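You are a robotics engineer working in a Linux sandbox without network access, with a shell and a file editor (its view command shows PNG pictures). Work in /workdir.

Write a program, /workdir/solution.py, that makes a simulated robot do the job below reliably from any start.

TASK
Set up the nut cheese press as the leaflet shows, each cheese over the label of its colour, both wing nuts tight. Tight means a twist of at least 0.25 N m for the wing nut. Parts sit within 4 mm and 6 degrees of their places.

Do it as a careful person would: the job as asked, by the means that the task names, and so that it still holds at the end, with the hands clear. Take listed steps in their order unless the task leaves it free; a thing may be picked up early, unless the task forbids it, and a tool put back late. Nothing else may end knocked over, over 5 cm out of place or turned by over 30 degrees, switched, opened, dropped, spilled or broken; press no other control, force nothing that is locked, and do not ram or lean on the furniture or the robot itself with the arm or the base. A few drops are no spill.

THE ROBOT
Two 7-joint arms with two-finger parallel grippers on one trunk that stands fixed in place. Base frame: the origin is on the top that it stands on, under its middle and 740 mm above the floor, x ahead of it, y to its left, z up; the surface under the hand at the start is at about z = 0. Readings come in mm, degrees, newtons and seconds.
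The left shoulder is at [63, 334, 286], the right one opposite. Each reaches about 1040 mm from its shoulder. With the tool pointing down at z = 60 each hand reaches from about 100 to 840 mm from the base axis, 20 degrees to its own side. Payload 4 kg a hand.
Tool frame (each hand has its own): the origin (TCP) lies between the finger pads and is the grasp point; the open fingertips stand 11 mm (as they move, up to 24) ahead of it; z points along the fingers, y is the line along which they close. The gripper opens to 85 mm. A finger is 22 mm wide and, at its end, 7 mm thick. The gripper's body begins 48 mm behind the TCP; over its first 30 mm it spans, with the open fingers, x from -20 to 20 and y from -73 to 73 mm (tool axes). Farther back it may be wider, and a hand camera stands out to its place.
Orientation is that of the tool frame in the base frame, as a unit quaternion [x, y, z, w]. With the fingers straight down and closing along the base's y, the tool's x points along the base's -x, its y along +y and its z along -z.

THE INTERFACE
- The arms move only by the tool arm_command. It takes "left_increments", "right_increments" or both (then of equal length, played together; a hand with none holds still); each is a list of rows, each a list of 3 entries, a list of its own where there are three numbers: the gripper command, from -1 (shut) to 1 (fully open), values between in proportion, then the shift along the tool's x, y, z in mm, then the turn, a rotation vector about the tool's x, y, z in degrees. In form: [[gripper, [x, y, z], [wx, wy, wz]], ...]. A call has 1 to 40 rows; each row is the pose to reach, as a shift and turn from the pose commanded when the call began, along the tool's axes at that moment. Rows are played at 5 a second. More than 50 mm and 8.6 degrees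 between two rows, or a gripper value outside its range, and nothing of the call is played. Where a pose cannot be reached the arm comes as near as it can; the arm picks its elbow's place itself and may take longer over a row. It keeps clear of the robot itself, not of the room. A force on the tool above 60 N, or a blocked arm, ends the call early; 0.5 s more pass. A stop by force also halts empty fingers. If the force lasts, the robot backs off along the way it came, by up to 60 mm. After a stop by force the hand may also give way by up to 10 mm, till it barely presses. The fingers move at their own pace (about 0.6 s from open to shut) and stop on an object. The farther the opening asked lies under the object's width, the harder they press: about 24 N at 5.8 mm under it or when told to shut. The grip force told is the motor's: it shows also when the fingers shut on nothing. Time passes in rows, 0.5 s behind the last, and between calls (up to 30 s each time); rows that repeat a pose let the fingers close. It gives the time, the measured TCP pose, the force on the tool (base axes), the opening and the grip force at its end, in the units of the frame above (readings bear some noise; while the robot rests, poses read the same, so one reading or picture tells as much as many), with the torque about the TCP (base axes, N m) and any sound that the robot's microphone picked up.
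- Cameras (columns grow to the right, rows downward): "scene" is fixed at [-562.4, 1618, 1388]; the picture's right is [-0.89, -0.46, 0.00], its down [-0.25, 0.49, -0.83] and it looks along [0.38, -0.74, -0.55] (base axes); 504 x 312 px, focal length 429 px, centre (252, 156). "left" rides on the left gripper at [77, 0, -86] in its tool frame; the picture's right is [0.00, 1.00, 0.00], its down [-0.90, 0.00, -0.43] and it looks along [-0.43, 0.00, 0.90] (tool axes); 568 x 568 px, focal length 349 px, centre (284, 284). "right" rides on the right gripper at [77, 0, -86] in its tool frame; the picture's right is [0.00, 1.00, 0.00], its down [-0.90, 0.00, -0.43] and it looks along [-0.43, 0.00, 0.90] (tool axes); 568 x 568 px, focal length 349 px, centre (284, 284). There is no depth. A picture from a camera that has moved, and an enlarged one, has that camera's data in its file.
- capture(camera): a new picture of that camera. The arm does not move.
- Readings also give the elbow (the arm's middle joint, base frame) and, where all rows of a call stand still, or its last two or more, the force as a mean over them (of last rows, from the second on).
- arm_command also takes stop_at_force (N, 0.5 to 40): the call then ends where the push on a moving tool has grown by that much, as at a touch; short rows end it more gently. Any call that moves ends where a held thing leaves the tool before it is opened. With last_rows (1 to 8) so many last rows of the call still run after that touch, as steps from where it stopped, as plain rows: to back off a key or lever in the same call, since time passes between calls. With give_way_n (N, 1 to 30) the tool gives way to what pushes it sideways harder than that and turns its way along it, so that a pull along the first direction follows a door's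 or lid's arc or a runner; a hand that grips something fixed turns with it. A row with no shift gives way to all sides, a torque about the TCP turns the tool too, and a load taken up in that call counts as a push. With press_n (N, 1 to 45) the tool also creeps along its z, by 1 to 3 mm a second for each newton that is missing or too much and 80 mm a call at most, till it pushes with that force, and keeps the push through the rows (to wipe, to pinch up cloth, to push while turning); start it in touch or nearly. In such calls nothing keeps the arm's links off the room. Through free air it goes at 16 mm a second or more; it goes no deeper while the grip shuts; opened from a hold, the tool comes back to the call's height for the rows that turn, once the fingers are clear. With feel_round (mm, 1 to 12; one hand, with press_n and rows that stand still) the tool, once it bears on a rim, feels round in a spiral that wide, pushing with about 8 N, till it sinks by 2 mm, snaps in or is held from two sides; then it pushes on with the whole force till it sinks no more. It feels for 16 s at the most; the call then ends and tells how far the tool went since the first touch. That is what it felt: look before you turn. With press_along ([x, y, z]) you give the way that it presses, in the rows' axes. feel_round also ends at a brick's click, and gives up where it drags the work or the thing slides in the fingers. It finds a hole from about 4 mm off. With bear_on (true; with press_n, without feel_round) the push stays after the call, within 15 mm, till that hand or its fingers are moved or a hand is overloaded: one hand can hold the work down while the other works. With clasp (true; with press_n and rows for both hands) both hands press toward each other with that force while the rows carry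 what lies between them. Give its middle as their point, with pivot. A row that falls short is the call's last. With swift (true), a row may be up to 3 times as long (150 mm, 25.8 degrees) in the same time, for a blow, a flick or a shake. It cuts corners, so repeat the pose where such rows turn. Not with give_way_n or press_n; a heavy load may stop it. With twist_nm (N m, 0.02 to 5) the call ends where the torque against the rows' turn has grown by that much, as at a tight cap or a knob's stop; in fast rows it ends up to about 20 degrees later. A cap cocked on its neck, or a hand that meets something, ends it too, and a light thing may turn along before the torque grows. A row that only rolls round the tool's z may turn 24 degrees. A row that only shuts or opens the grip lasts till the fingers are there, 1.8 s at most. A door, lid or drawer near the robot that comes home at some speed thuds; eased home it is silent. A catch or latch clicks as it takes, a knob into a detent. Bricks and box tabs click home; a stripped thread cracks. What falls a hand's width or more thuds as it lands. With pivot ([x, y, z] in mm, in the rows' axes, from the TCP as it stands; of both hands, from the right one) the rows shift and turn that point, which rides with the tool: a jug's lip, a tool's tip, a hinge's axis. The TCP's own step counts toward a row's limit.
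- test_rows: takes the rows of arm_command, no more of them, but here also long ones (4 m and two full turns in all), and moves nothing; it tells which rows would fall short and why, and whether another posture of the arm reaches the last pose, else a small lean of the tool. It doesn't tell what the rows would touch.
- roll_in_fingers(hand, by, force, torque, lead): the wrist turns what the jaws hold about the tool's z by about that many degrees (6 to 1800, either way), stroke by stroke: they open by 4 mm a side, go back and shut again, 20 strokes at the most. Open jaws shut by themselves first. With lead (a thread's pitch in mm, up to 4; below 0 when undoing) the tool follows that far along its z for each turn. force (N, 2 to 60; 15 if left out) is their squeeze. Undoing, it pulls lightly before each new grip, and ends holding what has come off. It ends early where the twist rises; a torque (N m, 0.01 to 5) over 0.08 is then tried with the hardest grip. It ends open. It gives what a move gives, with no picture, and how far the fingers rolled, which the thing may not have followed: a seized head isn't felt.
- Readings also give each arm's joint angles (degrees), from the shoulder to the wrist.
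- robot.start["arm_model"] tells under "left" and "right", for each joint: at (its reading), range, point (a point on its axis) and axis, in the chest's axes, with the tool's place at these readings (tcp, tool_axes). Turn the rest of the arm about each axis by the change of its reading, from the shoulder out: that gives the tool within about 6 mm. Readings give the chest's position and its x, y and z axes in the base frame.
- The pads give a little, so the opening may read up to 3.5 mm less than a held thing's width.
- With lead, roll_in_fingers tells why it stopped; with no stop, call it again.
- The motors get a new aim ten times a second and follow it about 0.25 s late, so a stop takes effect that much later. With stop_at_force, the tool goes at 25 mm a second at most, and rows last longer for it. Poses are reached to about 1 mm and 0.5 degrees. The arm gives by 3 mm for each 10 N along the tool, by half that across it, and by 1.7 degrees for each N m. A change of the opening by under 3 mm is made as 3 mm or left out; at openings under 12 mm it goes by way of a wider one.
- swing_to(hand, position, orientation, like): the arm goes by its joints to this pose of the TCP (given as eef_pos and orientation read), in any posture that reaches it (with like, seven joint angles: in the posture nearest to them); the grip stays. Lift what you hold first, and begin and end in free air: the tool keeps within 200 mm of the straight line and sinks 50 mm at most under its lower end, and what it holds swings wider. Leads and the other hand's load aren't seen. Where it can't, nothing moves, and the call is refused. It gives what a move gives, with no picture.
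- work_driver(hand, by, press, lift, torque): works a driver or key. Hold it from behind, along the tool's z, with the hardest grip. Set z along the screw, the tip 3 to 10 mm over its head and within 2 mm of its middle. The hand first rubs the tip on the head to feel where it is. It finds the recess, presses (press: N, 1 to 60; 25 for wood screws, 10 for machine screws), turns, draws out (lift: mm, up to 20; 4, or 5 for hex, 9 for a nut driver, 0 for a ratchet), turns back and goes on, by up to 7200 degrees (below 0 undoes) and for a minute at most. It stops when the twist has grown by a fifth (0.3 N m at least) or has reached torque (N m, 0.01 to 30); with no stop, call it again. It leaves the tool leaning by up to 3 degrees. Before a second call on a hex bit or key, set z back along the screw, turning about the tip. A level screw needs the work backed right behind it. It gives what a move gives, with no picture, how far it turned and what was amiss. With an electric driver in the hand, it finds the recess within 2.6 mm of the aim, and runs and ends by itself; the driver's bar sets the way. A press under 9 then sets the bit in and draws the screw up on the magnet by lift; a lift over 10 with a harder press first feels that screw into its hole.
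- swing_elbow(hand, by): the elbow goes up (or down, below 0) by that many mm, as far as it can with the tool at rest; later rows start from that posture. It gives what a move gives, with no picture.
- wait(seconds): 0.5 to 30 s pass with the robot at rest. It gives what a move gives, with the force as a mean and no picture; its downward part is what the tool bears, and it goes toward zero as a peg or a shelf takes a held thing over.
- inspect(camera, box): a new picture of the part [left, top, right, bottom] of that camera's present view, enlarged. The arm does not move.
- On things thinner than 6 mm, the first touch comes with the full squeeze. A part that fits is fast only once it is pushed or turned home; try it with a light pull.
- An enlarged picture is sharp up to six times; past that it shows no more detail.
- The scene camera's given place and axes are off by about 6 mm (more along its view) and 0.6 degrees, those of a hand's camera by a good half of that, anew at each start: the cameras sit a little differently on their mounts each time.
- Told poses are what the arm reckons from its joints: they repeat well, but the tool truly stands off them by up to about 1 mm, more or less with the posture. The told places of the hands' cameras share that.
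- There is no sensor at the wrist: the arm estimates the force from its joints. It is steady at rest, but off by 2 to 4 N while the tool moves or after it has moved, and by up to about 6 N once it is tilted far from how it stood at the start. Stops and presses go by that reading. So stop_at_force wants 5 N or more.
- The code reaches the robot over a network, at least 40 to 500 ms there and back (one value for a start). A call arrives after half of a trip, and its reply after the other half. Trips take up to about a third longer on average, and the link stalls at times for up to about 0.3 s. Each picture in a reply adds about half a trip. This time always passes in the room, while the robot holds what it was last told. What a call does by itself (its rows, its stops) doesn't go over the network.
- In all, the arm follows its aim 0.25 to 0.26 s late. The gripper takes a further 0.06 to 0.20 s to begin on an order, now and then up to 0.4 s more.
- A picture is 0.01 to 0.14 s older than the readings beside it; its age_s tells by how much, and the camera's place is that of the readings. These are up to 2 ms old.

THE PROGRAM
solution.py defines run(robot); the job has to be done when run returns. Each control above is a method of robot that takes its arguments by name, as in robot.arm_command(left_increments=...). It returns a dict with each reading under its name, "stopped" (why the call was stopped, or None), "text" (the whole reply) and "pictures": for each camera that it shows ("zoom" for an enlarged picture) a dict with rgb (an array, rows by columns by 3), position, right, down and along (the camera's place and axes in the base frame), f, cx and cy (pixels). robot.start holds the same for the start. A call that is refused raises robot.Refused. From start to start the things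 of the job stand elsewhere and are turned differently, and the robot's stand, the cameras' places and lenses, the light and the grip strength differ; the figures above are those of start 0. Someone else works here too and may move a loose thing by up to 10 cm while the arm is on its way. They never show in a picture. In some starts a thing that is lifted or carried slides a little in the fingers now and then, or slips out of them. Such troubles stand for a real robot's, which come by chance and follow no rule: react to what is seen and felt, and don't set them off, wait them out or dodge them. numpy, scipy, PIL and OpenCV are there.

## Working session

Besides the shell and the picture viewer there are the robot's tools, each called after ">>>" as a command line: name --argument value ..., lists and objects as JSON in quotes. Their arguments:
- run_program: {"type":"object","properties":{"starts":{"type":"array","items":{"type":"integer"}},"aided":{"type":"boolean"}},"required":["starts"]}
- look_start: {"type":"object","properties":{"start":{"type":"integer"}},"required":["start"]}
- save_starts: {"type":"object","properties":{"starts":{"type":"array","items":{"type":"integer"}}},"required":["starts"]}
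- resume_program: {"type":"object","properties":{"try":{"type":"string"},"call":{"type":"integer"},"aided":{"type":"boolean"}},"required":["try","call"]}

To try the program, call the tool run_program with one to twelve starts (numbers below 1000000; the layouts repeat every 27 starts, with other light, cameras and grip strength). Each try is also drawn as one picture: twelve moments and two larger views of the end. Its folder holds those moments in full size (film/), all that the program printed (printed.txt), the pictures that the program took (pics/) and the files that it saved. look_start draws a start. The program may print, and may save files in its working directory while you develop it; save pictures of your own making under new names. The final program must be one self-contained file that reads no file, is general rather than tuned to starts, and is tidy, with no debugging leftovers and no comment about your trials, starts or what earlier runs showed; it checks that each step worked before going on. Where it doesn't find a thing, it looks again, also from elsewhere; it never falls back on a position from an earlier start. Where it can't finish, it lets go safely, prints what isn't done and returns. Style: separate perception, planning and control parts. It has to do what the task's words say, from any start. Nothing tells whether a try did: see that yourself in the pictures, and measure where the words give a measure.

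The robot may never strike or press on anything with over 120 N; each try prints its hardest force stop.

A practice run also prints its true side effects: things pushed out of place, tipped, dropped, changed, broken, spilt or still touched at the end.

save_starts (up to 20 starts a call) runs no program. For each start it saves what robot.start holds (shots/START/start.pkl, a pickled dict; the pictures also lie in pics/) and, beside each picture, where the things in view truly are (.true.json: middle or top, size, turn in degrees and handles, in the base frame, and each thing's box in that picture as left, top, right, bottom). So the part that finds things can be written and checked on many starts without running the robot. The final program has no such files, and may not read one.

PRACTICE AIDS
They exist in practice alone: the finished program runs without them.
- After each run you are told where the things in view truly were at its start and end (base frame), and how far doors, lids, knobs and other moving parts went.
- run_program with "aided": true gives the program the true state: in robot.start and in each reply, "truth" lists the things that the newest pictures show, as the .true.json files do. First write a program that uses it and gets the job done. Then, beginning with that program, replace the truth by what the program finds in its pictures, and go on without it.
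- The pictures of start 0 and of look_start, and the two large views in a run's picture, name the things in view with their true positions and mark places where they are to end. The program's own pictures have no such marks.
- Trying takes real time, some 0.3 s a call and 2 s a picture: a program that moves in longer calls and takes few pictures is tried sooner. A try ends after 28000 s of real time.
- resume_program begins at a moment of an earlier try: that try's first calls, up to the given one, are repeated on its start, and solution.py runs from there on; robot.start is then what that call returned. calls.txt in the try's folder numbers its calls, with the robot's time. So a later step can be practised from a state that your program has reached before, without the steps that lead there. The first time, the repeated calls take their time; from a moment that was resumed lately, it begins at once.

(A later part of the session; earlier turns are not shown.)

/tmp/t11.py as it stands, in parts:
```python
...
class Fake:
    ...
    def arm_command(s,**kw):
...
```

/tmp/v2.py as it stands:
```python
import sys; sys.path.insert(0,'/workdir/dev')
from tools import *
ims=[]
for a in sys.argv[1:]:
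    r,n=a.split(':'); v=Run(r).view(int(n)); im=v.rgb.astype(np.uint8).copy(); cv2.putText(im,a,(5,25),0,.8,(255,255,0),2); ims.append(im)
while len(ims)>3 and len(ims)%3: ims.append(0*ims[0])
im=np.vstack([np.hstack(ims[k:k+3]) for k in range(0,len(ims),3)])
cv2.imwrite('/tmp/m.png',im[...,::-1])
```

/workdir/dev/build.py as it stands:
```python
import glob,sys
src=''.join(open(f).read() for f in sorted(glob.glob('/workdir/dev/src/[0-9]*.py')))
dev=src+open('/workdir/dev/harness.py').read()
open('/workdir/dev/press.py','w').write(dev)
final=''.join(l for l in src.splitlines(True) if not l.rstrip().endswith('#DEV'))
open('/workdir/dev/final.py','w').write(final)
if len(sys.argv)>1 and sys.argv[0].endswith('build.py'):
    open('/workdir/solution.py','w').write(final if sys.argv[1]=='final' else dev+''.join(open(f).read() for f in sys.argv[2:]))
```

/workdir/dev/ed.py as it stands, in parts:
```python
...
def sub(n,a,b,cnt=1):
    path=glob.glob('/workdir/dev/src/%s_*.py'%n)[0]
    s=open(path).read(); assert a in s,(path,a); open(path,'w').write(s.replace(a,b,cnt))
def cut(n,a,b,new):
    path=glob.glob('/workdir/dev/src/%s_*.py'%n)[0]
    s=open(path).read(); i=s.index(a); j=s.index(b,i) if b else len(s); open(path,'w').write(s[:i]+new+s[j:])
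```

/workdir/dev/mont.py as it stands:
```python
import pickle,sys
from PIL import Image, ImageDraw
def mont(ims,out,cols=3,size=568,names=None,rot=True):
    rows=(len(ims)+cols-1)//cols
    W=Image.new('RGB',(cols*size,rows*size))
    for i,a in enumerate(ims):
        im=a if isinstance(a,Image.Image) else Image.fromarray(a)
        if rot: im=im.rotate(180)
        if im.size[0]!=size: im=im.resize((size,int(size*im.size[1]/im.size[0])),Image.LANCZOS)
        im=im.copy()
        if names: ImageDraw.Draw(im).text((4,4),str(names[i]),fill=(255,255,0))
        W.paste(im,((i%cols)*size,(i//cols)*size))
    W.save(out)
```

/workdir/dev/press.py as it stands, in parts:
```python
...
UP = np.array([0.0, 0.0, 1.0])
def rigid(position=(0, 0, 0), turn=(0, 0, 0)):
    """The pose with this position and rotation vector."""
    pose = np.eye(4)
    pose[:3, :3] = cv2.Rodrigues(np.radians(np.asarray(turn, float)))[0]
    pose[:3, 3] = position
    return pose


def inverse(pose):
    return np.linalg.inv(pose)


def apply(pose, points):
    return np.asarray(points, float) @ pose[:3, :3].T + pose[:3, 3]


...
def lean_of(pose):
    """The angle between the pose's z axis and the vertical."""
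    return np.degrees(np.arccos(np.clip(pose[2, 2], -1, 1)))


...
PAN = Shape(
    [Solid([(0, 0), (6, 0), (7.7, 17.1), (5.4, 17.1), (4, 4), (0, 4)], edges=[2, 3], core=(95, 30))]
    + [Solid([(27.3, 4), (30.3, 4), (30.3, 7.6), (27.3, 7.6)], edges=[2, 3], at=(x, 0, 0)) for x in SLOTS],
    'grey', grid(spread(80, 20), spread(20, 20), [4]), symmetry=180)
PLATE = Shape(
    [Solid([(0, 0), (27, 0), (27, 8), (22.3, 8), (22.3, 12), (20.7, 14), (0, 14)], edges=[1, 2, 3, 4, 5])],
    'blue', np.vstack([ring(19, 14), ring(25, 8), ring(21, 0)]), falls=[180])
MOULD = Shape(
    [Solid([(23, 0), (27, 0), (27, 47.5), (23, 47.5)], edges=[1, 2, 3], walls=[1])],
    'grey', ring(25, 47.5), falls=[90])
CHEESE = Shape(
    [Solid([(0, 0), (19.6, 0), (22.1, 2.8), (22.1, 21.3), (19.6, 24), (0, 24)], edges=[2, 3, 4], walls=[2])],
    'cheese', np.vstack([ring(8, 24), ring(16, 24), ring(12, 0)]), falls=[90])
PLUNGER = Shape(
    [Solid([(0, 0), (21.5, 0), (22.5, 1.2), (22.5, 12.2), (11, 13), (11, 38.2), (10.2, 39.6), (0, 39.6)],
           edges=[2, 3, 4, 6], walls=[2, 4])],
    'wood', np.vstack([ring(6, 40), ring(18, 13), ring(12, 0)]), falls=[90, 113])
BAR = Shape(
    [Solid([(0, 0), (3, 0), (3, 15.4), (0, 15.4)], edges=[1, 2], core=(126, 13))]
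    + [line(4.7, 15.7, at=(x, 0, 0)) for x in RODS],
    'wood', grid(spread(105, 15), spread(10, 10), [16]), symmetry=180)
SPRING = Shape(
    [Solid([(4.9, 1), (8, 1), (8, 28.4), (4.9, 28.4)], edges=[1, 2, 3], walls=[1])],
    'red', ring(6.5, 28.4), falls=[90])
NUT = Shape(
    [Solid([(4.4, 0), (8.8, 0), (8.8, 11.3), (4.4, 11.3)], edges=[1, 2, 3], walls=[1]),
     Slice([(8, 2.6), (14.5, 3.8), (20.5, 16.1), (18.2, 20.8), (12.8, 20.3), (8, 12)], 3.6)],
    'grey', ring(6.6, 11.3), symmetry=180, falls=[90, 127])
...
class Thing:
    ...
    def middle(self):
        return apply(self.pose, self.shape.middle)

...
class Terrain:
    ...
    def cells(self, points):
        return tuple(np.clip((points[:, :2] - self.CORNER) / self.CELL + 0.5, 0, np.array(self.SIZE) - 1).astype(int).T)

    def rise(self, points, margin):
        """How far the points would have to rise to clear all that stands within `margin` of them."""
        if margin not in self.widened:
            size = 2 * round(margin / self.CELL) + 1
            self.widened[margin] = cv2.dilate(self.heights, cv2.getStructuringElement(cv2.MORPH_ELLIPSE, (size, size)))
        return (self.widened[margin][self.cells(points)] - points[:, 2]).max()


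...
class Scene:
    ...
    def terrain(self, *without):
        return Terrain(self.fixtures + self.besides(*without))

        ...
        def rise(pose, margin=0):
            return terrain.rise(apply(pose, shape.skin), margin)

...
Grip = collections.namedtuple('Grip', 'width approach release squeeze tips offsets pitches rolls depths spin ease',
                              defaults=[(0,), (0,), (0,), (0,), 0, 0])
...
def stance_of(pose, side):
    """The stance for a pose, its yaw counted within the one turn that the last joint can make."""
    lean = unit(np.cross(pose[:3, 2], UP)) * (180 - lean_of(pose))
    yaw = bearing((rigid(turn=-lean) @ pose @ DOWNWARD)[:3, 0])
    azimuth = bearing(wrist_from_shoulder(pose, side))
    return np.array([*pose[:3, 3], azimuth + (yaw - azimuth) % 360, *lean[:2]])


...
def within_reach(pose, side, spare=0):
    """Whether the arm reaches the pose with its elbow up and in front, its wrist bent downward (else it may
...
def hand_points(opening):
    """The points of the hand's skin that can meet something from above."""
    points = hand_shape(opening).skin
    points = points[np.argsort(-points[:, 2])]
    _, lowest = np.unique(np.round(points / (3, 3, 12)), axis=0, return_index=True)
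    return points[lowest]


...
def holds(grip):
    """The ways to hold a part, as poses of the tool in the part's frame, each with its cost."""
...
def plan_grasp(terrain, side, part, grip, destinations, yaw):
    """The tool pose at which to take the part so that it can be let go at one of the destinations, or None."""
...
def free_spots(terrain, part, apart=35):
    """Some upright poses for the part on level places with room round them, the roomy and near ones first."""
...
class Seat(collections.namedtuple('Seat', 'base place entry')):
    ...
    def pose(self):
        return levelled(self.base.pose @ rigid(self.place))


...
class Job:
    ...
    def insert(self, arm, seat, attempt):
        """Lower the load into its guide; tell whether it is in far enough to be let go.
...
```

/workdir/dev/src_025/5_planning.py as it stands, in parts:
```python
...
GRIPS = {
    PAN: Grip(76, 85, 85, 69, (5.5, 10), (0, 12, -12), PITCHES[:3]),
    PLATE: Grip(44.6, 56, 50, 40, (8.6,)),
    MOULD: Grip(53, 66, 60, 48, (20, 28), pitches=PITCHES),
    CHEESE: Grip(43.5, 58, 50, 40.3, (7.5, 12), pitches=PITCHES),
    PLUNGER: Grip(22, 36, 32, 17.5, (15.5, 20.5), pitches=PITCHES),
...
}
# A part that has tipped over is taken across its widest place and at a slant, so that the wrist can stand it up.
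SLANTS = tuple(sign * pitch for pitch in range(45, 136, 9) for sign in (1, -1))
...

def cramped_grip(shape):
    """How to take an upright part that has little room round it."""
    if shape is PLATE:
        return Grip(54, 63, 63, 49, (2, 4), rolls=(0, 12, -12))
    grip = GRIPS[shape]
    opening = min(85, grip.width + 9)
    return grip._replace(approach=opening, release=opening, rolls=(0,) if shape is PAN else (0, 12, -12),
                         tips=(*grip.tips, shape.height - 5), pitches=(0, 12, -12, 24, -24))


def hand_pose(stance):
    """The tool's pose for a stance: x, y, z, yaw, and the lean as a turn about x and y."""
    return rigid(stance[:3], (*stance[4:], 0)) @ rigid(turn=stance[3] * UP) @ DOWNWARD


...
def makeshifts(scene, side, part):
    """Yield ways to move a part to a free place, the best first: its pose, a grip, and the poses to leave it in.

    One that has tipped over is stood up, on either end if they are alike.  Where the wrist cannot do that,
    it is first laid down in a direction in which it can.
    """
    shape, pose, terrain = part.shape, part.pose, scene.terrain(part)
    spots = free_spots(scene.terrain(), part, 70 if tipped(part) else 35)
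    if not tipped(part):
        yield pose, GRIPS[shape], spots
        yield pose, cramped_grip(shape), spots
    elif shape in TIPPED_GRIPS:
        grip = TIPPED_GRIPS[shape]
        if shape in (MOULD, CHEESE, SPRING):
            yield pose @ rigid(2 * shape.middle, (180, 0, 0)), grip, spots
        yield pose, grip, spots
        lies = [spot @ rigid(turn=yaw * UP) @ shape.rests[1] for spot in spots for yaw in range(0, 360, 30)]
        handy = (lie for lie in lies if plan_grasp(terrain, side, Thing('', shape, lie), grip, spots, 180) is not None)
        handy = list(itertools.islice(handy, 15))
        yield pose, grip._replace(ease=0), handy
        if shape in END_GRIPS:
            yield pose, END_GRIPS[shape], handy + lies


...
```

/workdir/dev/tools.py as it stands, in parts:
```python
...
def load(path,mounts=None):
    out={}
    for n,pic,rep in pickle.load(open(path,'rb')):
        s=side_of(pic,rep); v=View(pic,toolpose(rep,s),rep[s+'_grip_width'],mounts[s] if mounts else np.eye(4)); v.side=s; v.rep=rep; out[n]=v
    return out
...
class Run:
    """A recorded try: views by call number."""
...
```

```bash
cd /workdir; python - <<'E'
import pickle,collections,numpy as np
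rows=pickle.load(open('/tmp/grips.pkl','rb'))
by=collections.defaultdict(lambda:collections.defaultdict(list))
for r in rows: by[r[0]][r[3]].append(r)
for k,v in by.items():
    if 40.3 in v: print(k,' '.join('(%.1f>%.1f %.1fN %.1fs)'%x[4:] for x in v[40.3][:3]), '| plunger', ' '.join('%.1fs'%x[7] for x in v[17.5][:3]))
E
```

```text
010_start0 (58.0>42.0 3.4N 1.3s) (57.6>43.2 8.8N 1.7s) (57.6>43.2 10.1N 1.3s) | plunger 1.5s 1.7s 1.6s
010_start10 (58.0>41.6 4.3N 1.5s) (58.3>43.1 10.5N 1.2s) (58.3>43.5 10.6N 1.3s) | plunger 1.3s 1.2s 1.3s
010_start16 (58.0>41.7 4.6N 1.4s) (58.5>43.2 13.8N 1.3s) (58.0>43.5 14.8N 1.4s) | plunger 1.4s 1.5s 1.2s
010_start17 (58.1>41.4 3.8N 1.1s) (58.1>43.3 12.7N 1.5s) (58.5>43.3 12.2N 1.1s) | plunger 1.7s 1.2s 1.7s
010_start3 (58.0>42.0 3.5N 1.0s) (58.3>43.2 7.8N 1.2s) (58.3>43.2 7.5N 1.0s) | plunger 1.2s 1.2s 1.1s
010_start5 (58.1>41.6 4.2N 1.0s) (58.3>42.9 10.6N 1.0s) (58.1>42.9 11.5N 0.9s) | plunger 1.0s 1.0s 1.0s
010_start9 (58.1>42.0 4.5N 1.0s) (58.3>43.2 9.9N 1.0s) (58.8>43.7 9.2N 1.0s) | plunger 1.0s 1.1s 1.0s
011_start0 (58.0>42.0 4.0N 1.3s) (58.8>43.2 8.6N 1.3s) (58.8>43.5 10.7N 1.6s) | plunger 1.3s 1.3s 1.5s
011_start15 (58.0>41.6 4.2N 1.5s) (58.4>43.2 13.4N 1.4s) (58.4>43.6 14.6N 1.4s) | plunger 1.4s 1.4s 1.2s
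011_start18 (58.1>41.6 4.2N 1.1s) (58.3>43.6 9.8N 1.0s) (58.1>43.6 10.4N 1.0s) | plunger 1.2s 1.0s 1.0s
011_start19 (57.9>41.9 4.2N 1.1s) (58.4>43.2 11.5N 1.4s) (58.4>43.5 11.5N 1.3s) | plunger 1.3s 1.0s 1.3s
011_start20 (58.0>42.1 3.3N 1.2s) (58.8>43.2 5.8N 1.0s) (58.0>43.7 6.8N 1.2s) | plunger 1.2s 1.0s 1.0s
011_start24 (58.1>42.2 3.3N 1.4s) (57.8>43.3 5.2N 1.3s) (58.1>43.7 7.2N 1.1s) | plunger 1.3s 1.2s 1.3s
011_start9 (58.1>42.0 4.1N 1.0s) (58.3>43.2 10.2N 1.2s) (58.8>43.7 10.2N 1.0s) | plunger 1.0s 1.0s 0.9s
012_start13 (58.3>41.5 4.7N 1.0s) (58.3>43.2 12.1N 1.5s) (58.3>43.5 11.4N 1.2s) | plunger 1.0s 1.0s 1.5s
012_start19 (57.9>41.9 4.8N 1.1s) (58.4>40.3 0.1N 1.3s) (58.4>43.2 8.6N 1.8s) | plunger 1.3s 1.1s 1.0s
012_start20 (58.5>43.2 6.5N 1.0s) | plunger 1.3s 1.2s 1.0s
012_start21 (58.0>41.9 3.3N 1.0s) (57.7>43.7 7.8N 1.7s) (58.0>43.7 7.5N 1.2s) | plunger 1.2s 1.0s 1.2s
012_start22 (58.1>42.2 4.1N 1.0s) (58.5>43.3 11.4N 1.0s) (58.5>43.3 11.9N 0.9s) | plunger 1.0s 1.4s 1.4s
012_start23 (57.9>41.7 3.8N 1.0s) (58.5>43.2 8.7N 1.2s) (58.5>43.2 10.5N 1.1s) | plunger 1.2s 1.3s 1.1s
012_start25 (58.1>41.6 4.2N 1.4s) (58.3>43.2 10.9N 1.5s) (58.3>43.2 10.7N 1.9s) | plunger 1.4s 1.5s 1.5s
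012_start26 (58.0>42.0 3.3N 1.3s) (58.9>43.2 7.4N 1.2s) (57.6>43.2 7.1N 1.3s) | plunger 1.3s 1.4s 1.3s
013_start27 (57.9>41.9 3.9N 1.3s) (57.6>43.2 8.5N 1.5s) (57.6>43.5 10.2N 1.6s) | plunger 1.6s 1.7s 1.6s
013_start28 (58.0>41.6 4.7N 1.2s) (58.4>43.2 10.4N 1.2s) (58.4>43.2 9.9N 1.5s) | plunger 1.2s 1.0s 1.2s
013_start29 (58.0>42.0 3.8N 1.0s) (58.4>43.7 8.1N 1.1s) (58.0>43.7 8.4N 1.0s) | plunger 1.5s 1.2s 1.1s
013_start30 (58.0>42.0 3.2N 1.2s) (58.5>43.1 8.8N 1.3s) (58.5>43.1 8.2N 1.4s) | plunger 1.3s 1.5s 1.4s
013_start31 (58.0>41.6 4.7N 1.5s) (58.4>43.3 12.6N 1.6s) (58.4>43.3 12.8N 1.6s) | plunger 1.4s 1.5s 1.3s
013_start32 (58.0>41.5 3.9N 1.4s) (58.3>42.9 8.7N 1.3s) (58.3>42.9 9.5N 1.2s) | plunger 1.3s 1.2s 1.1s
013_start33 (58.0>41.7 3.3N 1.2s) (58.5>43.5 10.3N 1.5s) (57.6>43.5 11.1N 2.0s) | plunger 1.4s 1.2s 1.2s
013_start34 (58.1>41.5 4.0N 1.1s) (58.1>43.2 12.1N 1.3s) (58.5>43.2 11.3N 1.4s) | plunger 1.3s 1.6s 1.3s
013_start35 (58.0>41.5 4.8N 1.2s) (58.3>43.1 13.8N 1.5s) (58.3>43.1 14.0N 1.5s) | plunger 1.3s 1.2s 1.5s
013_start36 (58.0>42.0 4.0N 1.4s) (58.3>42.8 5.3N 1.4s) (58.3>43.5 7.0N 1.2s) | plunger 1.3s 1.3s 1.4s
013_start37 (58.1>41.4 4.2N 1.3s) (58.5>43.3 8.5N 1.3s) (58.5>43.7 8.0N 1.5s) | plunger 1.5s 1.8s 1.9s
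013_start38 (58.0>42.0 3.5N 1.1s) (58.5>43.2 6.3N 1.3s) (58.0>43.2 5.8N 1.2s) | plunger 1.7s 1.0s 1.2s
024_start51 (58.0>41.6 4.1N 1.0s) (58.4>43.2 10.3N 1.0s) (58.4>43.6 14.0N 1.0s) | plunger 0.9s 1.2s 0.9s
024_start52 (58.0>41.6 4.4N 1.3s) (58.4>43.3 9.0N 1.4s) (58.4>43.3 8.6N 1.4s) | plunger 1.5s 1.4s 1.3s
024_start53 (58.0>41.5 4.2N 1.0s) (58.5>43.2 9.0N 1.0s) (58.8>43.2 7.8N 1.0s) | plunger 1.2s 1.2s 0.9s
024_start54 (58.0>41.9 2.8N 1.5s) (57.7>43.1 6.0N 1.2s) (58.0>43.1 6.1N 1.4s) | plunger 1.4s 1.5s 1.2s
024_start56 (58.0>42.1 3.9N 1.2s) (58.3>43.2 9.4N 1.3s) (58.7>43.6 12.2N 1.3s) | plunger 1.3s 1.6s 1.4s
024_start58 (58.1>41.5 4.6N 1.1s) (58.1>43.2 12.0N 1.1s) (58.3>43.7 17.6N 1.3s) | plunger 1.4s 1.3s 1.3s
024_start59 (58.0>41.6 4.0N 1.5s) (58.0>42.8 9.1N 1.3s) (58.4>42.8 8.5N 1.4s) | plunger 1.3s 1.4s 1.4s
024_start60 (58.0>42.0 4.0N 1.2s) (58.4>43.2 8.3N 1.2s) (57.6>43.2 8.4N 1.6s) | plunger 1.0s 1.2s 1.1s
024_start61 (58.1>42.1 4.6N 1.2s) (58.3>43.2 11.6N 1.1s) (58.3>43.2 11.4N 1.0s) | plunger 1.3s 1.0s 1.3s
024_start62 (58.0>42.0 3.6N 1.1s) (58.3>43.2 9.6N 1.0s) (57.6>43.2 9.1N 1.0s) | plunger 1.2s 1.0s 1.0s
025_start11 (58.0>42.0 3.7N 1.0s) (58.5>41.7 3.5N 1.1s) (58.5>43.1 6.9N 1.0s) | plunger 1.0s 1.0s 1.0s
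025_start14 (58.1>42.1 3.7N 1.4s) (58.5>43.3 7.5N 1.5s) (57.7>43.7 8.0N 1.4s) | plunger 1.4s 1.6s 1.5s
025_start22 (58.1>42.2 3.9N 1.2s) (58.5>38.4 23.6N 1.2s) (58.5>41.0 11.2N 1.0s) | plunger 
025_start25 (58.1>41.6 3.9N 1.4s) (58.3>43.2 10.9N 1.4s) (58.3>43.5 11.0N 1.8s) | plunger 1.7s 1.4s 1.9s
025_start26 (58.0>42.0 3.6N 1.3s) (58.9>43.2 7.0N 1.2s) (57.6>43.2 6.7N 1.4s) | plunger 1.4s 1.4s 1.4s
025_start38 (58.0>42.0 4.0N 1.2s) (58.5>43.2 6.0N 1.2s) (57.6>43.2 5.8N 1.0s) | plunger 1.0s 1.2s 1.0s
025_start55 (58.2>41.6 4.9N 1.6s) (58.2>43.2 9.6N 1.4s) (58.2>43.5 12.3N 1.4s) | plunger 1.6s 2.0s 1.4s
025_start57 (58.0>41.8 3.7N 1.2s) (58.3>42.8 11.3N 1.1s) (58.0>42.8 11.3N 1.1s) | plunger 1.2s 1.1s 1.3s
025_start60 (58.0>42.0 3.7N 1.2s) (58.4>43.2 8.1N 1.5s) (57.6>43.2 8.1N 1.0s) | plunger 1.3s 1.0s 1.2s
```

```bash
cd /workdir; cat > solution.py <<'E'
import numpy as np
def run(robot):
    t=[robot.start['time_s']]
    def call(rows,show=True):
        r=robot.arm_command(right_increments=[[w/42.5-1,[0,0,z],[0,0,0]] for w,z in rows])
        if show: print('%s: %.1fs %.1f %.1fN'%([w for w,z in rows],r['time_s']-t[0],r['right_grip_width'],r['right_gripper_force']),'STOP' if r['stopped'] else '')
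        t[0]=r['time_s']
        return r['right_gripper_force']
    for k in range(4):
        call([(40.3,-0.6),(40.3,-1.2),(40.3,-0.6),(40.3,0)]); f=call([(40.3,0)]*2); call([(58,0)],False)
        if f<1 or f>10: break
E
```

```text
(no output)
```

>>> resume_program --try "025_start22" --call 114 --aided true

```text
start 22: the program ran to its end; ended at 242 s after 3 calls; force stops 0; side effects: pr cheese2 broken; picture: runs/031_start22/film.png
truly, at the start (base frame, mm): press slab middle [370.0, -16.0, 78.0], turned -94.0 degrees; drip pan middle [451.0, 296.0, 13.0], turned -90.0 degrees; drain plate middle [361.0, 380.0, 11.0], turned -90.0 degrees; cheese mould middle [274.0, 380.0, 28.0], turned -90.0 degrees; paprika nut cheese middle [270.0, -320.0, 16.0], turned -90.0 degrees; press plunger middle [348.0, -235.0, 24.0], turned -90.0 degrees; drain plate middle [361.0, 295.0, 11.0], turned -90.0 degrees; cheese mould middle [274.0, 295.0, 28.0], turned -90.0 degrees; plain nut cheese middle [270.0, -405.0, 16.0], turned -90.0 degrees; press plunger middle [348.0, -320.0, 24.0], turned -90.0 degrees; drain plate middle [362.0, 210.0, 11.0], turned -90.0 degrees; cheese mould middle [275.0, 210.0, 28.0], turned -90.0 degrees; herb nut cheese middle [270.0, -235.0, 16.0], turned -90.0 degrees; press plunger middle [348.0, -405.0, 24.0], turned -90.0 degrees; press bar middle [493.0, -363.0, 24.0], turned 95.0 degrees; press spring middle [466.0, 37.0, 15.0], turned 103.0 degrees
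truly, at the end (base frame, mm): press slab middle [370.0, -16.0, 78.0], turned -94.0 degrees; drip pan middle [370.0, -16.0, 28.0], turned -94.0 degrees; paprika nut cheese middle [270.0, -320.0, 16.0], turned -90.0 degrees; plain nut cheese middle [270.0, -405.0, 16.0], turned -90.0 degrees; press plunger middle [348.0, -320.0, 24.0], turned -90.0 degrees; drain plate middle [367.0, -82.0, 30.0], turned 177.0 degrees; cheese mould middle [366.0, -82.0, 55.0], turned -4.0 degrees; herb nut cheese middle [262.0, -83.0, 12.0], turned -85.0 degrees; press plunger middle [348.0, -405.0, 24.0], turned -90.0 degrees; press bar middle [493.0, -363.0, 24.0], turned 95.0 degrees; mould tray middle [366.0, 295.0, 7.0], turned -90.0 degrees; cheese tray middle [370.0, -320.0, 8.0], turned -90.0 degrees; kitchen roll middle [660.0, 370.0, 115.0], turned -120.0 degrees; leaflet middle [633.0, -20.0, 133.0], turned -90.0 degrees
[40.3, 40.3, 40.3, 40.3]: 1.9s 40.3 0.1N STOP
[40.3, 40.3]: 1.0s 40.3 0.1N
```

```bash
cd /workdir; cat > solution.py <<'E'
import numpy as np
def run(robot):
    t=[robot.start['time_s']]
    def call(w,shift=(0,0,0),turn=(0,0,0),note=None,n=1):
        r=robot.arm_command(right_increments=[[w/42.5-1,list(shift),list(turn)]]*n)
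        if note: print('%s: %.1fs %.1f %.1fN'%(note,r['time_s']-t[0],r['right_grip_width'],r['right_gripper_force']),r['right_eef_pos'],'STOP' if r['stopped'] else '')
        t[0]=r['time_s']
        return r['right_gripper_force']
    for note,shift,turn in (('lower+pitch12',(-4.5,0,2),(0,6,0)),('lower+pitch12',(0,0,0),(0,0,0)),('upright lower',(4.5,0,0),(0,-6,0)),('normal',(0,0,-2),(0,0,0)),('higher',(0,0,-4),(0,0,0))):
        call(58,shift,turn); f=call(40.3,note=note); call(58)
        if f<1 or f>10: break
E
```

```text
(no output)
```

>>> resume_program --try "025_start22" --call 114 --aided true

```text
start 22: the program ran to its end; ended at 242 s after 3 calls; force stops 0; side effects: none; picture: runs/032_start22/film.png
truly, at the start (base frame, mm): press slab middle [370.0, -16.0, 78.0], turned -94.0 degrees; drip pan middle [451.0, 296.0, 13.0], turned -90.0 degrees; drain plate middle [361.0, 380.0, 11.0], turned -90.0 degrees; cheese mould middle [274.0, 380.0, 28.0], turned -90.0 degrees; paprika nut cheese middle [270.0, -320.0, 16.0], turned -90.0 degrees; press plunger middle [348.0, -235.0, 24.0], turned -90.0 degrees; drain plate middle [361.0, 295.0, 11.0], turned -90.0 degrees; cheese mould middle [274.0, 295.0, 28.0], turned -90.0 degrees; plain nut cheese middle [270.0, -405.0, 16.0], turned -90.0 degrees; press plunger middle [348.0, -320.0, 24.0], turned -90.0 degrees; drain plate middle [362.0, 210.0, 11.0], turned -90.0 degrees; cheese mould middle [275.0, 210.0, 28.0], turned -90.0 degrees; herb nut cheese middle [270.0, -235.0, 16.0], turned -90.0 degrees; press plunger middle [348.0, -405.0, 24.0], turned -90.0 degrees; press bar middle [493.0, -363.0, 24.0], turned 95.0 degrees; press spring middle [466.0, 37.0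, 15.0], turned 103.0 degrees
truly, at the end (base frame, mm): press slab middle [370.0, -16.0, 78.0], turned -94.0 degrees; drip pan middle [370.0, -16.0, 28.0], turned -94.0 degrees; paprika nut cheese middle [270.0, -320.0, 16.0], turned -90.0 degrees; plain nut cheese middle [270.0, -405.0, 16.0], turned -90.0 degrees; press plunger middle [348.0, -320.0, 24.0], turned -90.0 degrees; drain plate middle [367.0, -82.0, 30.0], turned 177.0 degrees; cheese mould middle [366.0, -82.0, 55.0], turned -4.0 degrees; herb nut cheese middle [262.0, -83.0, 12.0], turned -84.0 degrees; press plunger middle [348.0, -405.0, 24.0], turned -90.0 degrees; press bar middle [493.0, -363.0, 24.0], turned 95.0 degrees; mould tray middle [366.0, 295.0, 7.0], turned -90.0 degrees; kitchen roll middle [660.0, 370.0, 115.0], turned -120.0 degrees; cheese tray middle [370.0, -320.0, 8.0], turned -90.0 degrees; leaflet middle [633.0, -20.0, 133.0], turned -90.0 degrees
lower+pitch12: 1.8s 40.7 0.9N [260.0, -80.5, 28.9] STOP
```

```bash
cd /workdir; grep -H "sought\|no room" runs/025_start22/log.txt | tail -22 | cut -c1-170; grep -H "sought\|no room\|DRILL" runs/025_start8/log.txt | head -8 | cut -c1-170;  grep -H -B8 "no room" runs/025_start5/log.txt | grep -v "peak\|fallen" | cut -c1-170
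```

```text
runs/025_start22/log.txt:#132 sought cheese 0.61 [260.29 -82.46  12.  ] 0.00 | err [-0.7 -1.5  0. ] tilt 0
runs/025_start22/log.txt:#142 sought cheese 0.63 [258.5  -83.73  10.58] 2.86 | err [-0.5 -0.7 -1.4] tilt 0
runs/025_start22/log.txt:#152 sought cheese 0.52 [258.16 -85.23  12.  ] 0.00 | err [-0.8 -2.2  0. ] tilt 0
runs/025_start22/log.txt:#162 sought cheese 0.60 [255.65 -84.55   7.64] 2.44 | err [-1.4 -1.6 -4.4] tilt 0
runs/025_start22/log.txt:#187 sought cheese 0.52 [ 369.28 -110.74  100.89] 90.00 | err [  3.3 -24.7  51.9] tilt 0
runs/025_start22/log.txt:#197 sought cheese 0.67 [336.12 -46.78  47.79] 5.21 | err [ 1.1 -0.8 -1.2] tilt 6
runs/025_start22/log.txt:#201 sought cheese 0.62 [335.65 -47.25  48.01] 5.48 | err [ 0.6 -1.2 -1. ] tilt 6
runs/025_start22/log.txt:#201 MISHAP the fingers have no room at the cheese
runs/025_start22/log.txt:#206 sought cheese 0.64 [335.54 -47.35  48.17] 5.50 | err [ 0.5 -1.3 -0.8] tilt 6
runs/025_start22/log.txt:#206 MISHAP the fingers have no room at the cheese
runs/025_start22/log.txt:#211 sought cheese 0.66 [335.52 -47.22  47.89] 5.61 | err [ 0.5 -1.2 -1.1] tilt 6
runs/025_start22/log.txt:#211 MISHAP the fingers have no room at the cheese
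runs/025_start22/log.txt:#216 sought cheese 0.63 [335.53 -47.29  48.05] 5.50 | err [ 0.5 -1.3 -1. ] tilt 6
runs/025_start22/log.txt:#216 MISHAP the fingers have no room at the cheese
runs/025_start22/log.txt:#221 sought cheese 0.64 [335.5  -47.28  48.03] 5.60 | err [ 0.5 -1.3 -1. ] tilt 6
runs/025_start22/log.txt:#221 MISHAP the fingers have no room at the cheese
runs/025_start22/log.txt:#226 sought cheese 0.66 [335.76 -47.42  48.26] 5.38 | err [ 0.8 -1.4 -0.7] tilt 6
runs/025_start22/log.txt:#226 MISHAP the fingers have no room at the cheese
runs/025_start22/log.txt:#231 sought cheese 0.65 [335.86 -47.33  48.62] 5.40 | err [ 0.9 -1.3 -0.4] tilt 6
runs/025_start22/log.txt:#231 MISHAP the fingers have no room at the cheese
runs/025_start22/log.txt:#236 sought cheese 0.65 [335.75 -47.17  48.25] 5.44 | err [ 0.7 -1.2 -0.8] tilt 6
runs/025_start22/log.txt:#236 MISHAP the fingers have no room at the cheese
runs/025_start8/log.txt:#25 DRILL drip pan 16 [429.17 -19.62  54.36]
runs/025_start8/log.txt:#25 MISHAP DRILL drop of the drip pan
runs/025_start8/log.txt:#32 sought drip pan 0.69 [437.67  16.64  21.91] 17.60 | err [ 0.7  0.6 -3.1] tilt 18
runs/025_start8/log.txt:#37 MISHAP the fingers have no room at the drip pan
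runs/025_start8/log.txt:#43 sought drip pan 0.69 [438.1   15.92  22.27] 17.84 | err [ 1.1 -0.1 -2.7] tilt 18
runs/025_start8/log.txt:#47 MISHAP the fingers have no room at the drip pan
runs/025_start8/log.txt:#52 sought drip pan 0.67 [437.42  16.58  21.47] 16.92 | err [ 0.4  0.6 -3.5] tilt 18
runs/025_start8/log.txt:#56 MISHAP the fingers have no room at the drip pan
runs/025_start5/log.txt-#91 sought drain plate 0.58 [275.98  94.04   7.  ] 0.00 | err [-0.  1.  0.] tilt 0
runs/025_start5/log.txt-#91 grasp drain plate inf False
runs/025_start5/log.txt-#91 grasp drain plate inf False
runs/025_start5/log.txt-#91 grasp drain plate inf False
runs/025_start5/log.txt-#91 grasp drain plate inf False
runs/025_start5/log.txt:#91 MISHAP the fingers have no room at the drain plate
--
runs/025_start5/log.txt-#96 sought drain plate 0.62 [276.27  93.98   7.  ] 0.00 | err [0.3 1.  0. ] tilt 0
runs/025_start5/log.txt-#96 grasp drain plate inf False
runs/025_start5/log.txt-#96 grasp drain plate inf False
runs/025_start5/log.txt-#96 grasp drain plate inf False
runs/025_start5/log.txt-#96 grasp drain plate inf False
runs/025_start5/log.txt:#96 MISHAP the fingers have no room at the drain plate
```

```bash
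cd /workdir; python /tmp/v2.py 025_start8:32 025_start22:201 025_start5:91 2>&1 | tail -1; grep -v "peak\|fallen" runs/025_start5/log.txt | sed -n '/^#96 MISHAP/,/^#112 /p' | cut -c1-170 | grep -v "   [lr] t="
```

```text
#96 MISHAP the fingers have no room at the drain plate
#101 check drain plate 0.14 [ 0.59 -0.33 -0.58] 0.32 | err [ 3.2 67.2 -0.3] tilt 0
#101 sought drain plate 0.67 [275.93  93.75   5.67] 2.15 | err [-0.1  0.8 -1.3] tilt 0
#101 grasp drain plate 25.06 [276.59  93.14  29.62 150.29   1.47   1.57]
#103 follow drain plate 0.63 [275.95  93.9   -1.33] [ 0.21 -0.03  0.  ] | err [ 0.1  0.7 -1.3] tilt 0 0.31
#108 held drain plate 0.65 [ 0.47 -0.19 -0.4 ] [-0.07 -0.13  0.  ] | err [ 0.   0.3 -0.8] tilt 2
#108 follow slab 0.79 [352.36 -21.51   0.  ] [ 0.47 -0.56  0.  ] | err [ 0.4  0.5 -0.2] tilt 0 87.59
#108 follow drip pan 0.70 [353.39 -22.36  19.  ] [ 1.04 -0.85  0.  ] | err [ 1.4  0.6 -0.4] tilt 0 87.75
#109 entry [ 0.26 -0.08 -8.46] -74.70
#110 seat drain plate [-0.64  0.82 -0.86] [-2.   0.   5.8]
#112 check drain plate 0.71 [ 0.56 -0.66  0.48] 1.84 | err [ 0.1 -0.2  0.8] tilt 0
```

View /tmp/m.png

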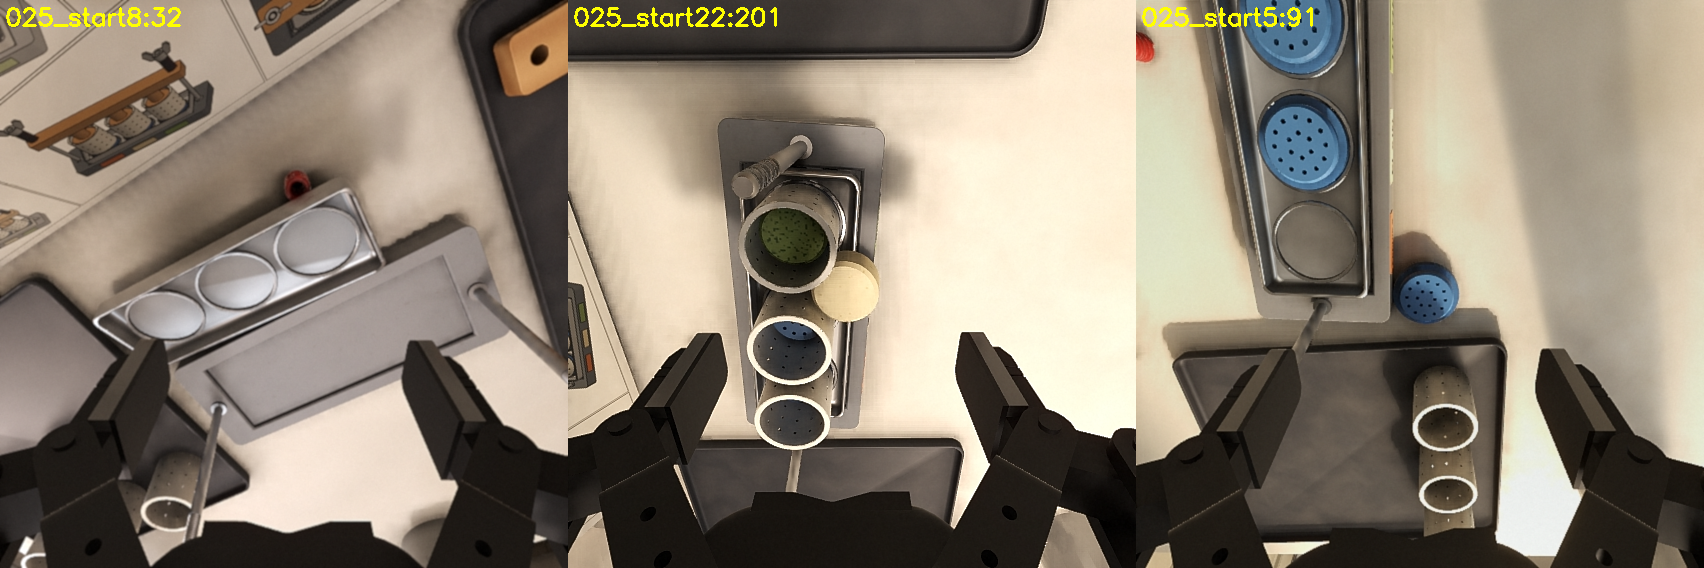

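```bash
cd /workdir; cat > /tmp/k1.py <<'E'
import sys,time; sys.path.insert(0,'/workdir/dev')
from tools import *
STEEP=(0,12,-12,24,-24,36,-36); ROLLS=(0,12,-12)
CR={PAN: Grip(76, 85, 85, 69, (5.5, 10, 13), (0, 20, -20, 40, -40), (0,12,-12), ROLLS),
    PLATE: Grip(54, 63, 63, 49, (2, 4), (0,8,-8), (0,12,-12), ROLLS),
    CHEESE: Grip(43.5, 52, 52, 40.3, (7.5, 12, 17), (0, 8, -8), STEEP, ROLLS),
    SPRING: Grip(16.4, 25, 25, 12.5, (6, 14, 22), (0, 7, -7), STEEP, ROLLS),
    NUT: Grip(5, 20, 20, 0, (13,), (12, -12), (0,12,-12))}
for run,n,side,name,near in (('025_start8',43,'left','drip pan',(437,16)),('025_start8',52,'left','drip pan',(437,16)),('025_start22',206,'right','cheese',(335,-47)),('025_start25',315,'right','spring',(377,55)),('025_start26',317,'right','wing nut',(448,-280)),('025_start5',96,'left','drain plate',(276,94))):
    r=Run(run); sc=r.scene(n)
    part=min([t for t in sc.things if t.name==name],key=lambda t:np.linalg.norm(t.middle[:2]-near))
    print(run,part.middle,lean_of(part.pose))
    spots=free_spots(sc.terrain(),part); ter=sc.terrain(part)
    t=time.time(); tool=plan_grasp(ter,side,part,CR[part.shape],spots,180)
    print('  ',time.time()-t, None if tool is None else (stance_of(tool,side), (inverse(part.pose)@tool)[:3,3]))
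    if tool is None:
        g=CR[part.shape]; best=[]
        for hold,e in holds(g):
            for turn in np.arange(0,360,part.shape.symmetry or 15):
                tool=part.pose@rigid(turn=turn*UP)@hold; P=apply(tool,np.vstack([hand_points(round(g.width)),hand_points(round(g.approach))]))
                ter.rise(P,1.5); d=ter.widened[1.5][ter.cells(P)]-P[:,2]
                best.append((d.max(),within_reach(tool,side,6),P[d.argmax()],stance_of(tool,side)))
        for b in sorted(best,key=lambda b:b[0])[:4]: print('     ',b)
E
python /tmp/k1.py
```

```text
025_start8 [437.67  16.64  21.91] 17.597648802060146
   0.3635685443878174 (array([433.94,  -5.2 ,  43.68,  90.8 ,   8.88,  -5.27]), array([-23.  ,  -3.  ,  29.21]))
025_start8 [438.1   15.92  22.27] 17.843515831347073
   0.11571645736694336 (array([434.17,  -6.11,  43.82,  90.62,   9.39,  -5.64]), array([-23.  ,  -3.  ,  29.21]))
025_start22 [335.65 -47.25  48.01] 5.479707018558206
   2.9935646057128906 (array([317.3 , -43.4 ,  79.16, 181.63, -10.87, -30.82]), array([-21.15,   4.38,  41.24]))
025_start25 [377.02  55.41  51.63] 2.9791420756685767
   4.265286922454834 (array([396.53,  59.44,  87.12, 190.01,  -6.59,  32.48]), array([20.93,  5.61, 48.66]))
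025_start26 [ 448.4  -280.65   14.37] 0.0
   0.2994883060455322 (array([ 437.54, -275.54,   42.  ,  154.77,    0.  ,    0.  ]), array([12., -0., 38.]))
025_start5 [275.98  94.04   7.  ] 0.0
   0.8509387969970703 None
      (np.float64(2.391391460261458), np.True_, array([258.44, 128.78,  10.61]), array([265.33,  87.89,  26.48,  30.  ,   6.  , -10.39]))
      (np.float64(2.464899343494059), np.True_, array([258.31, 128.3 ,  10.54]), array([265.33,  87.89,  26.48, 210.  ,   6.  , -10.39]))
      (np.float64(2.639363417845793), np.False_, array([246.73,  75.83,  -2.64]), array([269.95,  94.04,  26.03, 135.  ,   0.  , -16.97]))
      (np.float64(2.639363417845793), np.False_, array([252.44,  68.88,  -2.64]), array([270.16,  92.48,  26.03, 150.  ,   4.39, -16.39]))
```

```bash
cd /workdir; cat > /tmp/e1.py <<'E'
import sys; sys.path.insert(0,'/workdir/dev')
from ed import *
cut(5,'def cramped_grip(shape):','def hand_pose(stance)','')
sub(5,'''# A part that has tipped over is taken across''','''# A part with little room round it is taken in any way that does for moving it to a free place.
STEEP, ASKEW = (0, 12, -12, 24, -24, 36, -36), (0, 12, -12)
CRAMPED_GRIPS = {
    PAN: [Grip(76, 85, 85, 69, (5.5, 10, 13), (0, 20, -20, 40, -40), ASKEW)],
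    PLATE: [Grip(44.6, 52, 50, 40, (8.6,), (0, 8, -8), ASKEW),
            Grip(54, 62, 62, 49, (2, 4), (0, 8, -8), ASKEW, ASKEW)],       # by its rim
    MOULD: [Grip(53, 62, 62, 48, (20, 30, 40), (0, 8, -8), STEEP, ASKEW)],
    CHEESE: [Grip(43.5, 52, 52, 40.3, (7.5, 12, 17), (0, 8, -8), STEEP, ASKEW)],
    PLUNGER: [Grip(22, 30, 30, 17.5, (15.5, 24, 32), (0, 7, -7), STEEP, ASKEW)],
    BAR: [Grip(32, 41, 41, 0, (2.5, 7, 10), (0, 30, -30, 55, -55), STEEP[:5], ASKEW)],
    SPRING: [Grip(16.4, 25, 25, 12.5, (6, 14, 22), (0, 7, -7), STEEP, ASKEW)],
    NUT: [Grip(17.6, 26, 26, 0, (2.2, 6), (0, 6, -6), STEEP[:5], ASKEW),
          Grip(5, 18, 18, 0, (13,), (12, -12), STEEP[:5])],      # by a wing
}
# One that has tipped over is taken across''')
sub(5,'''        yield pose, GRIPS[shape], spots
        yield pose, cramped_grip(shape), spots
''','''        for grip in (GRIPS[shape], *CRAMPED_GRIPS[shape]):
            yield pose, grip, spots
''')
E
python /tmp/e1.py; sed -n 20,62p dev/src/5_planning.py; python dev/build.py dev; cat > /tmp/k1.py <<'E'
import sys,time; sys.path.insert(0,'/workdir/dev')
from tools import *
for run,n,side,name,near in (('025_start8',43,'left','drip pan',(437,16)),('025_start8',52,'left','drip pan',(437,16)),('025_start22',206,'right','cheese',(335,-47)),('025_start25',315,'right','spring',(377,55)),('025_start26',317,'right','wing nut',(448,-280)),('025_start5',96,'left','drain plate',(276,94))):
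    r=Run(run); sc=r.scene(n)
    part=min([t for t in sc.things if t.name==name],key=lambda t:np.linalg.norm(t.middle[:2]-near))
    print(run,part.middle,lean_of(part.pose))
    spots=free_spots(sc.terrain(),part); ter=sc.terrain(part)
    for g in CRAMPED_GRIPS[part.shape]:
      t=time.time(); tool=plan_grasp(ter,side,part,g,spots,180)
      print('  ',time.time()-t, None if tool is None else (stance_of(tool,side), (inverse(part.pose)@tool)[:3,3]))
      if tool is None:
        best=[]
        for hold,e in holds(g):
            for turn in np.arange(0,360,part.shape.symmetry or 15):
                tool=part.pose@rigid(turn=turn*UP)@hold; P=apply(tool,np.vstack([hand_points(round(g.width)),hand_points(round(g.approach))]))
                ter.rise(P,1.5); d=ter.widened[1.5][ter.cells(P)]-P[:,2]
                best.append((d.max(),within_reach(tool,side,6),P[d.argmax()],stance_of(tool,side)))
        for b in sorted(best,key=lambda b:b[0])[:4]: print('     ',b)
E
python /tmp/k1.py
```

```text
    MOULD: Grip(53, 66, 60, 48, (20, 28), pitches=PITCHES),
    CHEESE: Grip(43.5, 58, 50, 40.3, (7.5, 12), pitches=PITCHES),
    PLUNGER: Grip(22, 36, 32, 17.5, (15.5, 20.5), pitches=PITCHES),
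    BAR: Grip(32, 50, 44, 0, (2.5, 7), (-34, -24, 0)),      # off its middle, so that the camera sees a hole
    SPRING: Grip(16.4, 30, 26, 12.5, (6, 14), pitches=PITCHES[:5]),
    NUT: Grip(17.6, 34, 52, 0, (2.2,)),
}
# A part with little room round it is taken in any way that does for moving it to a free place.
STEEP, ASKEW = (0, 12, -12, 24, -24, 36, -36), (0, 12, -12)
CRAMPED_GRIPS = {
    PAN: [Grip(76, 85, 85, 69, (5.5, 10, 13), (0, 20, -20, 40, -40), ASKEW)],
    PLATE: [Grip(44.6, 52, 50, 40, (8.6,), (0, 8, -8), ASKEW),
            Grip(54, 62, 62, 49, (2, 4), (0, 8, -8), ASKEW, ASKEW)],       # by its rim
    MOULD: [Grip(53, 62, 62, 48, (20, 30, 40), (0, 8, -8), STEEP, ASKEW)],
    CHEESE: [Grip(43.5, 52, 52, 40.3, (7.5, 12, 17), (0, 8, -8), STEEP, ASKEW)],
    PLUNGER: [Grip(22, 30, 30, 17.5, (15.5, 24, 32), (0, 7, -7), STEEP, ASKEW)],
    BAR: [Grip(32, 41, 41, 0, (2.5, 7, 10), (0, 30, -30, 55, -55), STEEP[:5], ASKEW)],
    SPRING: [Grip(16.4, 25, 25, 12.5, (6, 14, 22), (0, 7, -7), STEEP, ASKEW)],
    NUT: [Grip(17.6, 26, 26, 0, (2.2, 6), (0, 6, -6), STEEP[:5], ASKEW),
          Grip(5, 18, 18, 0, (13,), (12, -12), STEEP[:5])],      # by a wing
}
# One that has tipped over is taken across its widest place and at a slant, so that the wrist can stand it up.
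SLANTS = tuple(sign * pitch for pitch in range(45, 136, 9) for sign in (1, -1))
TIPPED_GRIPS = {
    PLATE: Grip(54, 66, 66, 49, (-6,), pitches=SLANTS, depths=(6, 2), ease=60),
    MOULD: Grip(53, 68, 66, 48, (14,), pitches=SLANTS, depths=(6,), ease=33),
    CHEESE: Grip(43.5, 58, 56, 40.3, (3,), pitches=SLANTS, depths=(6,), ease=42),
    PLUNGER: Grip(45, 60, 58, 40, (-4,), pitches=SLANTS, depths=(5,), ease=42),
    SPRING: Grip(16.4, 32, 26, 12.5, (5,), pitches=SLANTS, depths=(5, 2, -1), ease=15),
    NUT: Grip(41.5, 54, 54, 36, (7,), pitches=SLANTS, depths=(8, 6, 4, 1), spin=90, ease=30),
}
# One that lies alongside something is taken by its ends.
END_GRIPS = {
    MOULD: Grip(47.5, 60, 58, 43, (24,), (0, 8, -8), rolls=(90,), depths=(5, 1)),
    CHEESE: Grip(24, 38, 36, 21, (12,), (0, 8, -8), rolls=(90,), depths=(5, 1)),
    PLUNGER: Grip(39.6, 52, 50, 35, (20,), (0, 8, -8), rolls=(90,), depths=(5, 1)),
    SPRING: Grip(29, 41, 39, 26, (14.7,), (0, 5, -5, 9, -9), rolls=(90,), depths=(5, 1, -3)),
    NUT: Grip(17.2, 32, 32, 13, (8.6,), (0, 4, -4), rolls=(90,), depths=(6, 3)),
}


def hand_pose(stance):
    """The tool's pose for a stance: x, y, z, yaw, and the lean as a turn about x and y."""
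025_start8 [437.67  16.64  21.91] 17.597648802060146
   0.263347864151001 None
      (np.float64(7.771603512410003), np.False_, array([392.36, -33.13,  15.43]), array([430.58, -25.17,  44.12, 271.13,   8.98, -17.23]))
      (np.float64(7.929229635023255), np.True_, array([392.04, -33.48,  15.27]), array([430.58, -25.17,  44.12,  91.13,   8.98, -17.23]))
      (np.float64(8.799615554291762), np.False_, array([392.76, -13.16,  14.4 ]), array([430.98,  -5.2 ,  43.09, 271.13,   8.98, -17.23]))
      (np.float64(8.827428400316712), np.False_, array([392.77, -12.62,  14.37]), array([430.7 , -19.12,  43.81,  87.46, -15.38, -16.86]))
025_start8 [438.1   15.92  22.27] 17.843515831347073
   0.02965092658996582 None
      (np.float64(8.133780391131946), np.False_, array([392.67, -33.65,  15.07]), array([430.74, -26.06,  44.05, 270.9 ,   9.44, -17.6 ]))
      (np.float64(8.296478413372864), np.True_, array([392.35, -33.99,  14.9 ]), array([430.74, -26.06,  44.05,  90.9 ,   9.44, -17.6 ]))
      (np.float64(8.976916050054239), np.False_, array([393.14, -13.67,  14.22]), array([431.21,  -6.09,  43.21, 270.9 ,   9.44, -17.6 ]))
      (np.float64(8.999727069093296), np.False_, array([393.15, -13.13,  14.2 ]), array([430.89, -20.02,  43.8 ,  87.15, -14.94, -17.13]))
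025_start22 [335.65 -47.25  48.01] 5.479707018558206
   2.8388140201568604 (array([317.3 , -43.4 ,  79.16, 181.63, -10.87, -30.82]), array([-21.15,   4.38,  41.24]))
025_start25 [377.02  55.41  51.63] 2.9791420756685767
   4.071626424789429 (array([396.53,  59.44,  87.12, 190.01,  -6.59,  32.48]), array([20.93,  5.61, 48.66]))
025_start26 [ 448.4  -280.65   14.37] 0.0
   0.33659911155700684 None
      (np.float64(-0.8315643270423365), False, array([ 446.28, -261.47,   16.83]), array([ 431.72, -278.36,   36.71,  154.77,    0.62,  -26.83]))
      (np.float64(-0.8315643270423365), False, array([ 446.28, -261.47,   16.83]), array([ 431.72, -278.36,   36.71,  334.77,    0.62,  -26.83]))
      (np.float64(0.531038992058221), np.False_, array([ 470.69, -268.67,   15.47]), array([ 460.78, -292.05,   36.71,  334.77,   21.09,   16.59]))
      (np.float64(0.5310389920582246), np.True_, array([ 470.69, -268.67,   15.47]), array([ 460.78, -292.05,   36.71,  154.77,   21.09,   16.59]))
   0.19048595428466797 (array([ 437.54, -275.54,   42.  ,  154.77,    0.  ,    0.  ]), array([12., -0., 38.]))
025_start5 [275.98  94.04   7.  ] 0.0
   0.8281958103179932 (array([280.01,  91.72,  32.77, 150.  ,   6.  ,  10.39]), array([ 4.03, -2.33, 32.77]))
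   0.9329309463500977 (array([265.33,  87.89,  26.48, 210.  ,   6.  , -10.39]), array([-10.65,  -6.15,  26.48]))
```

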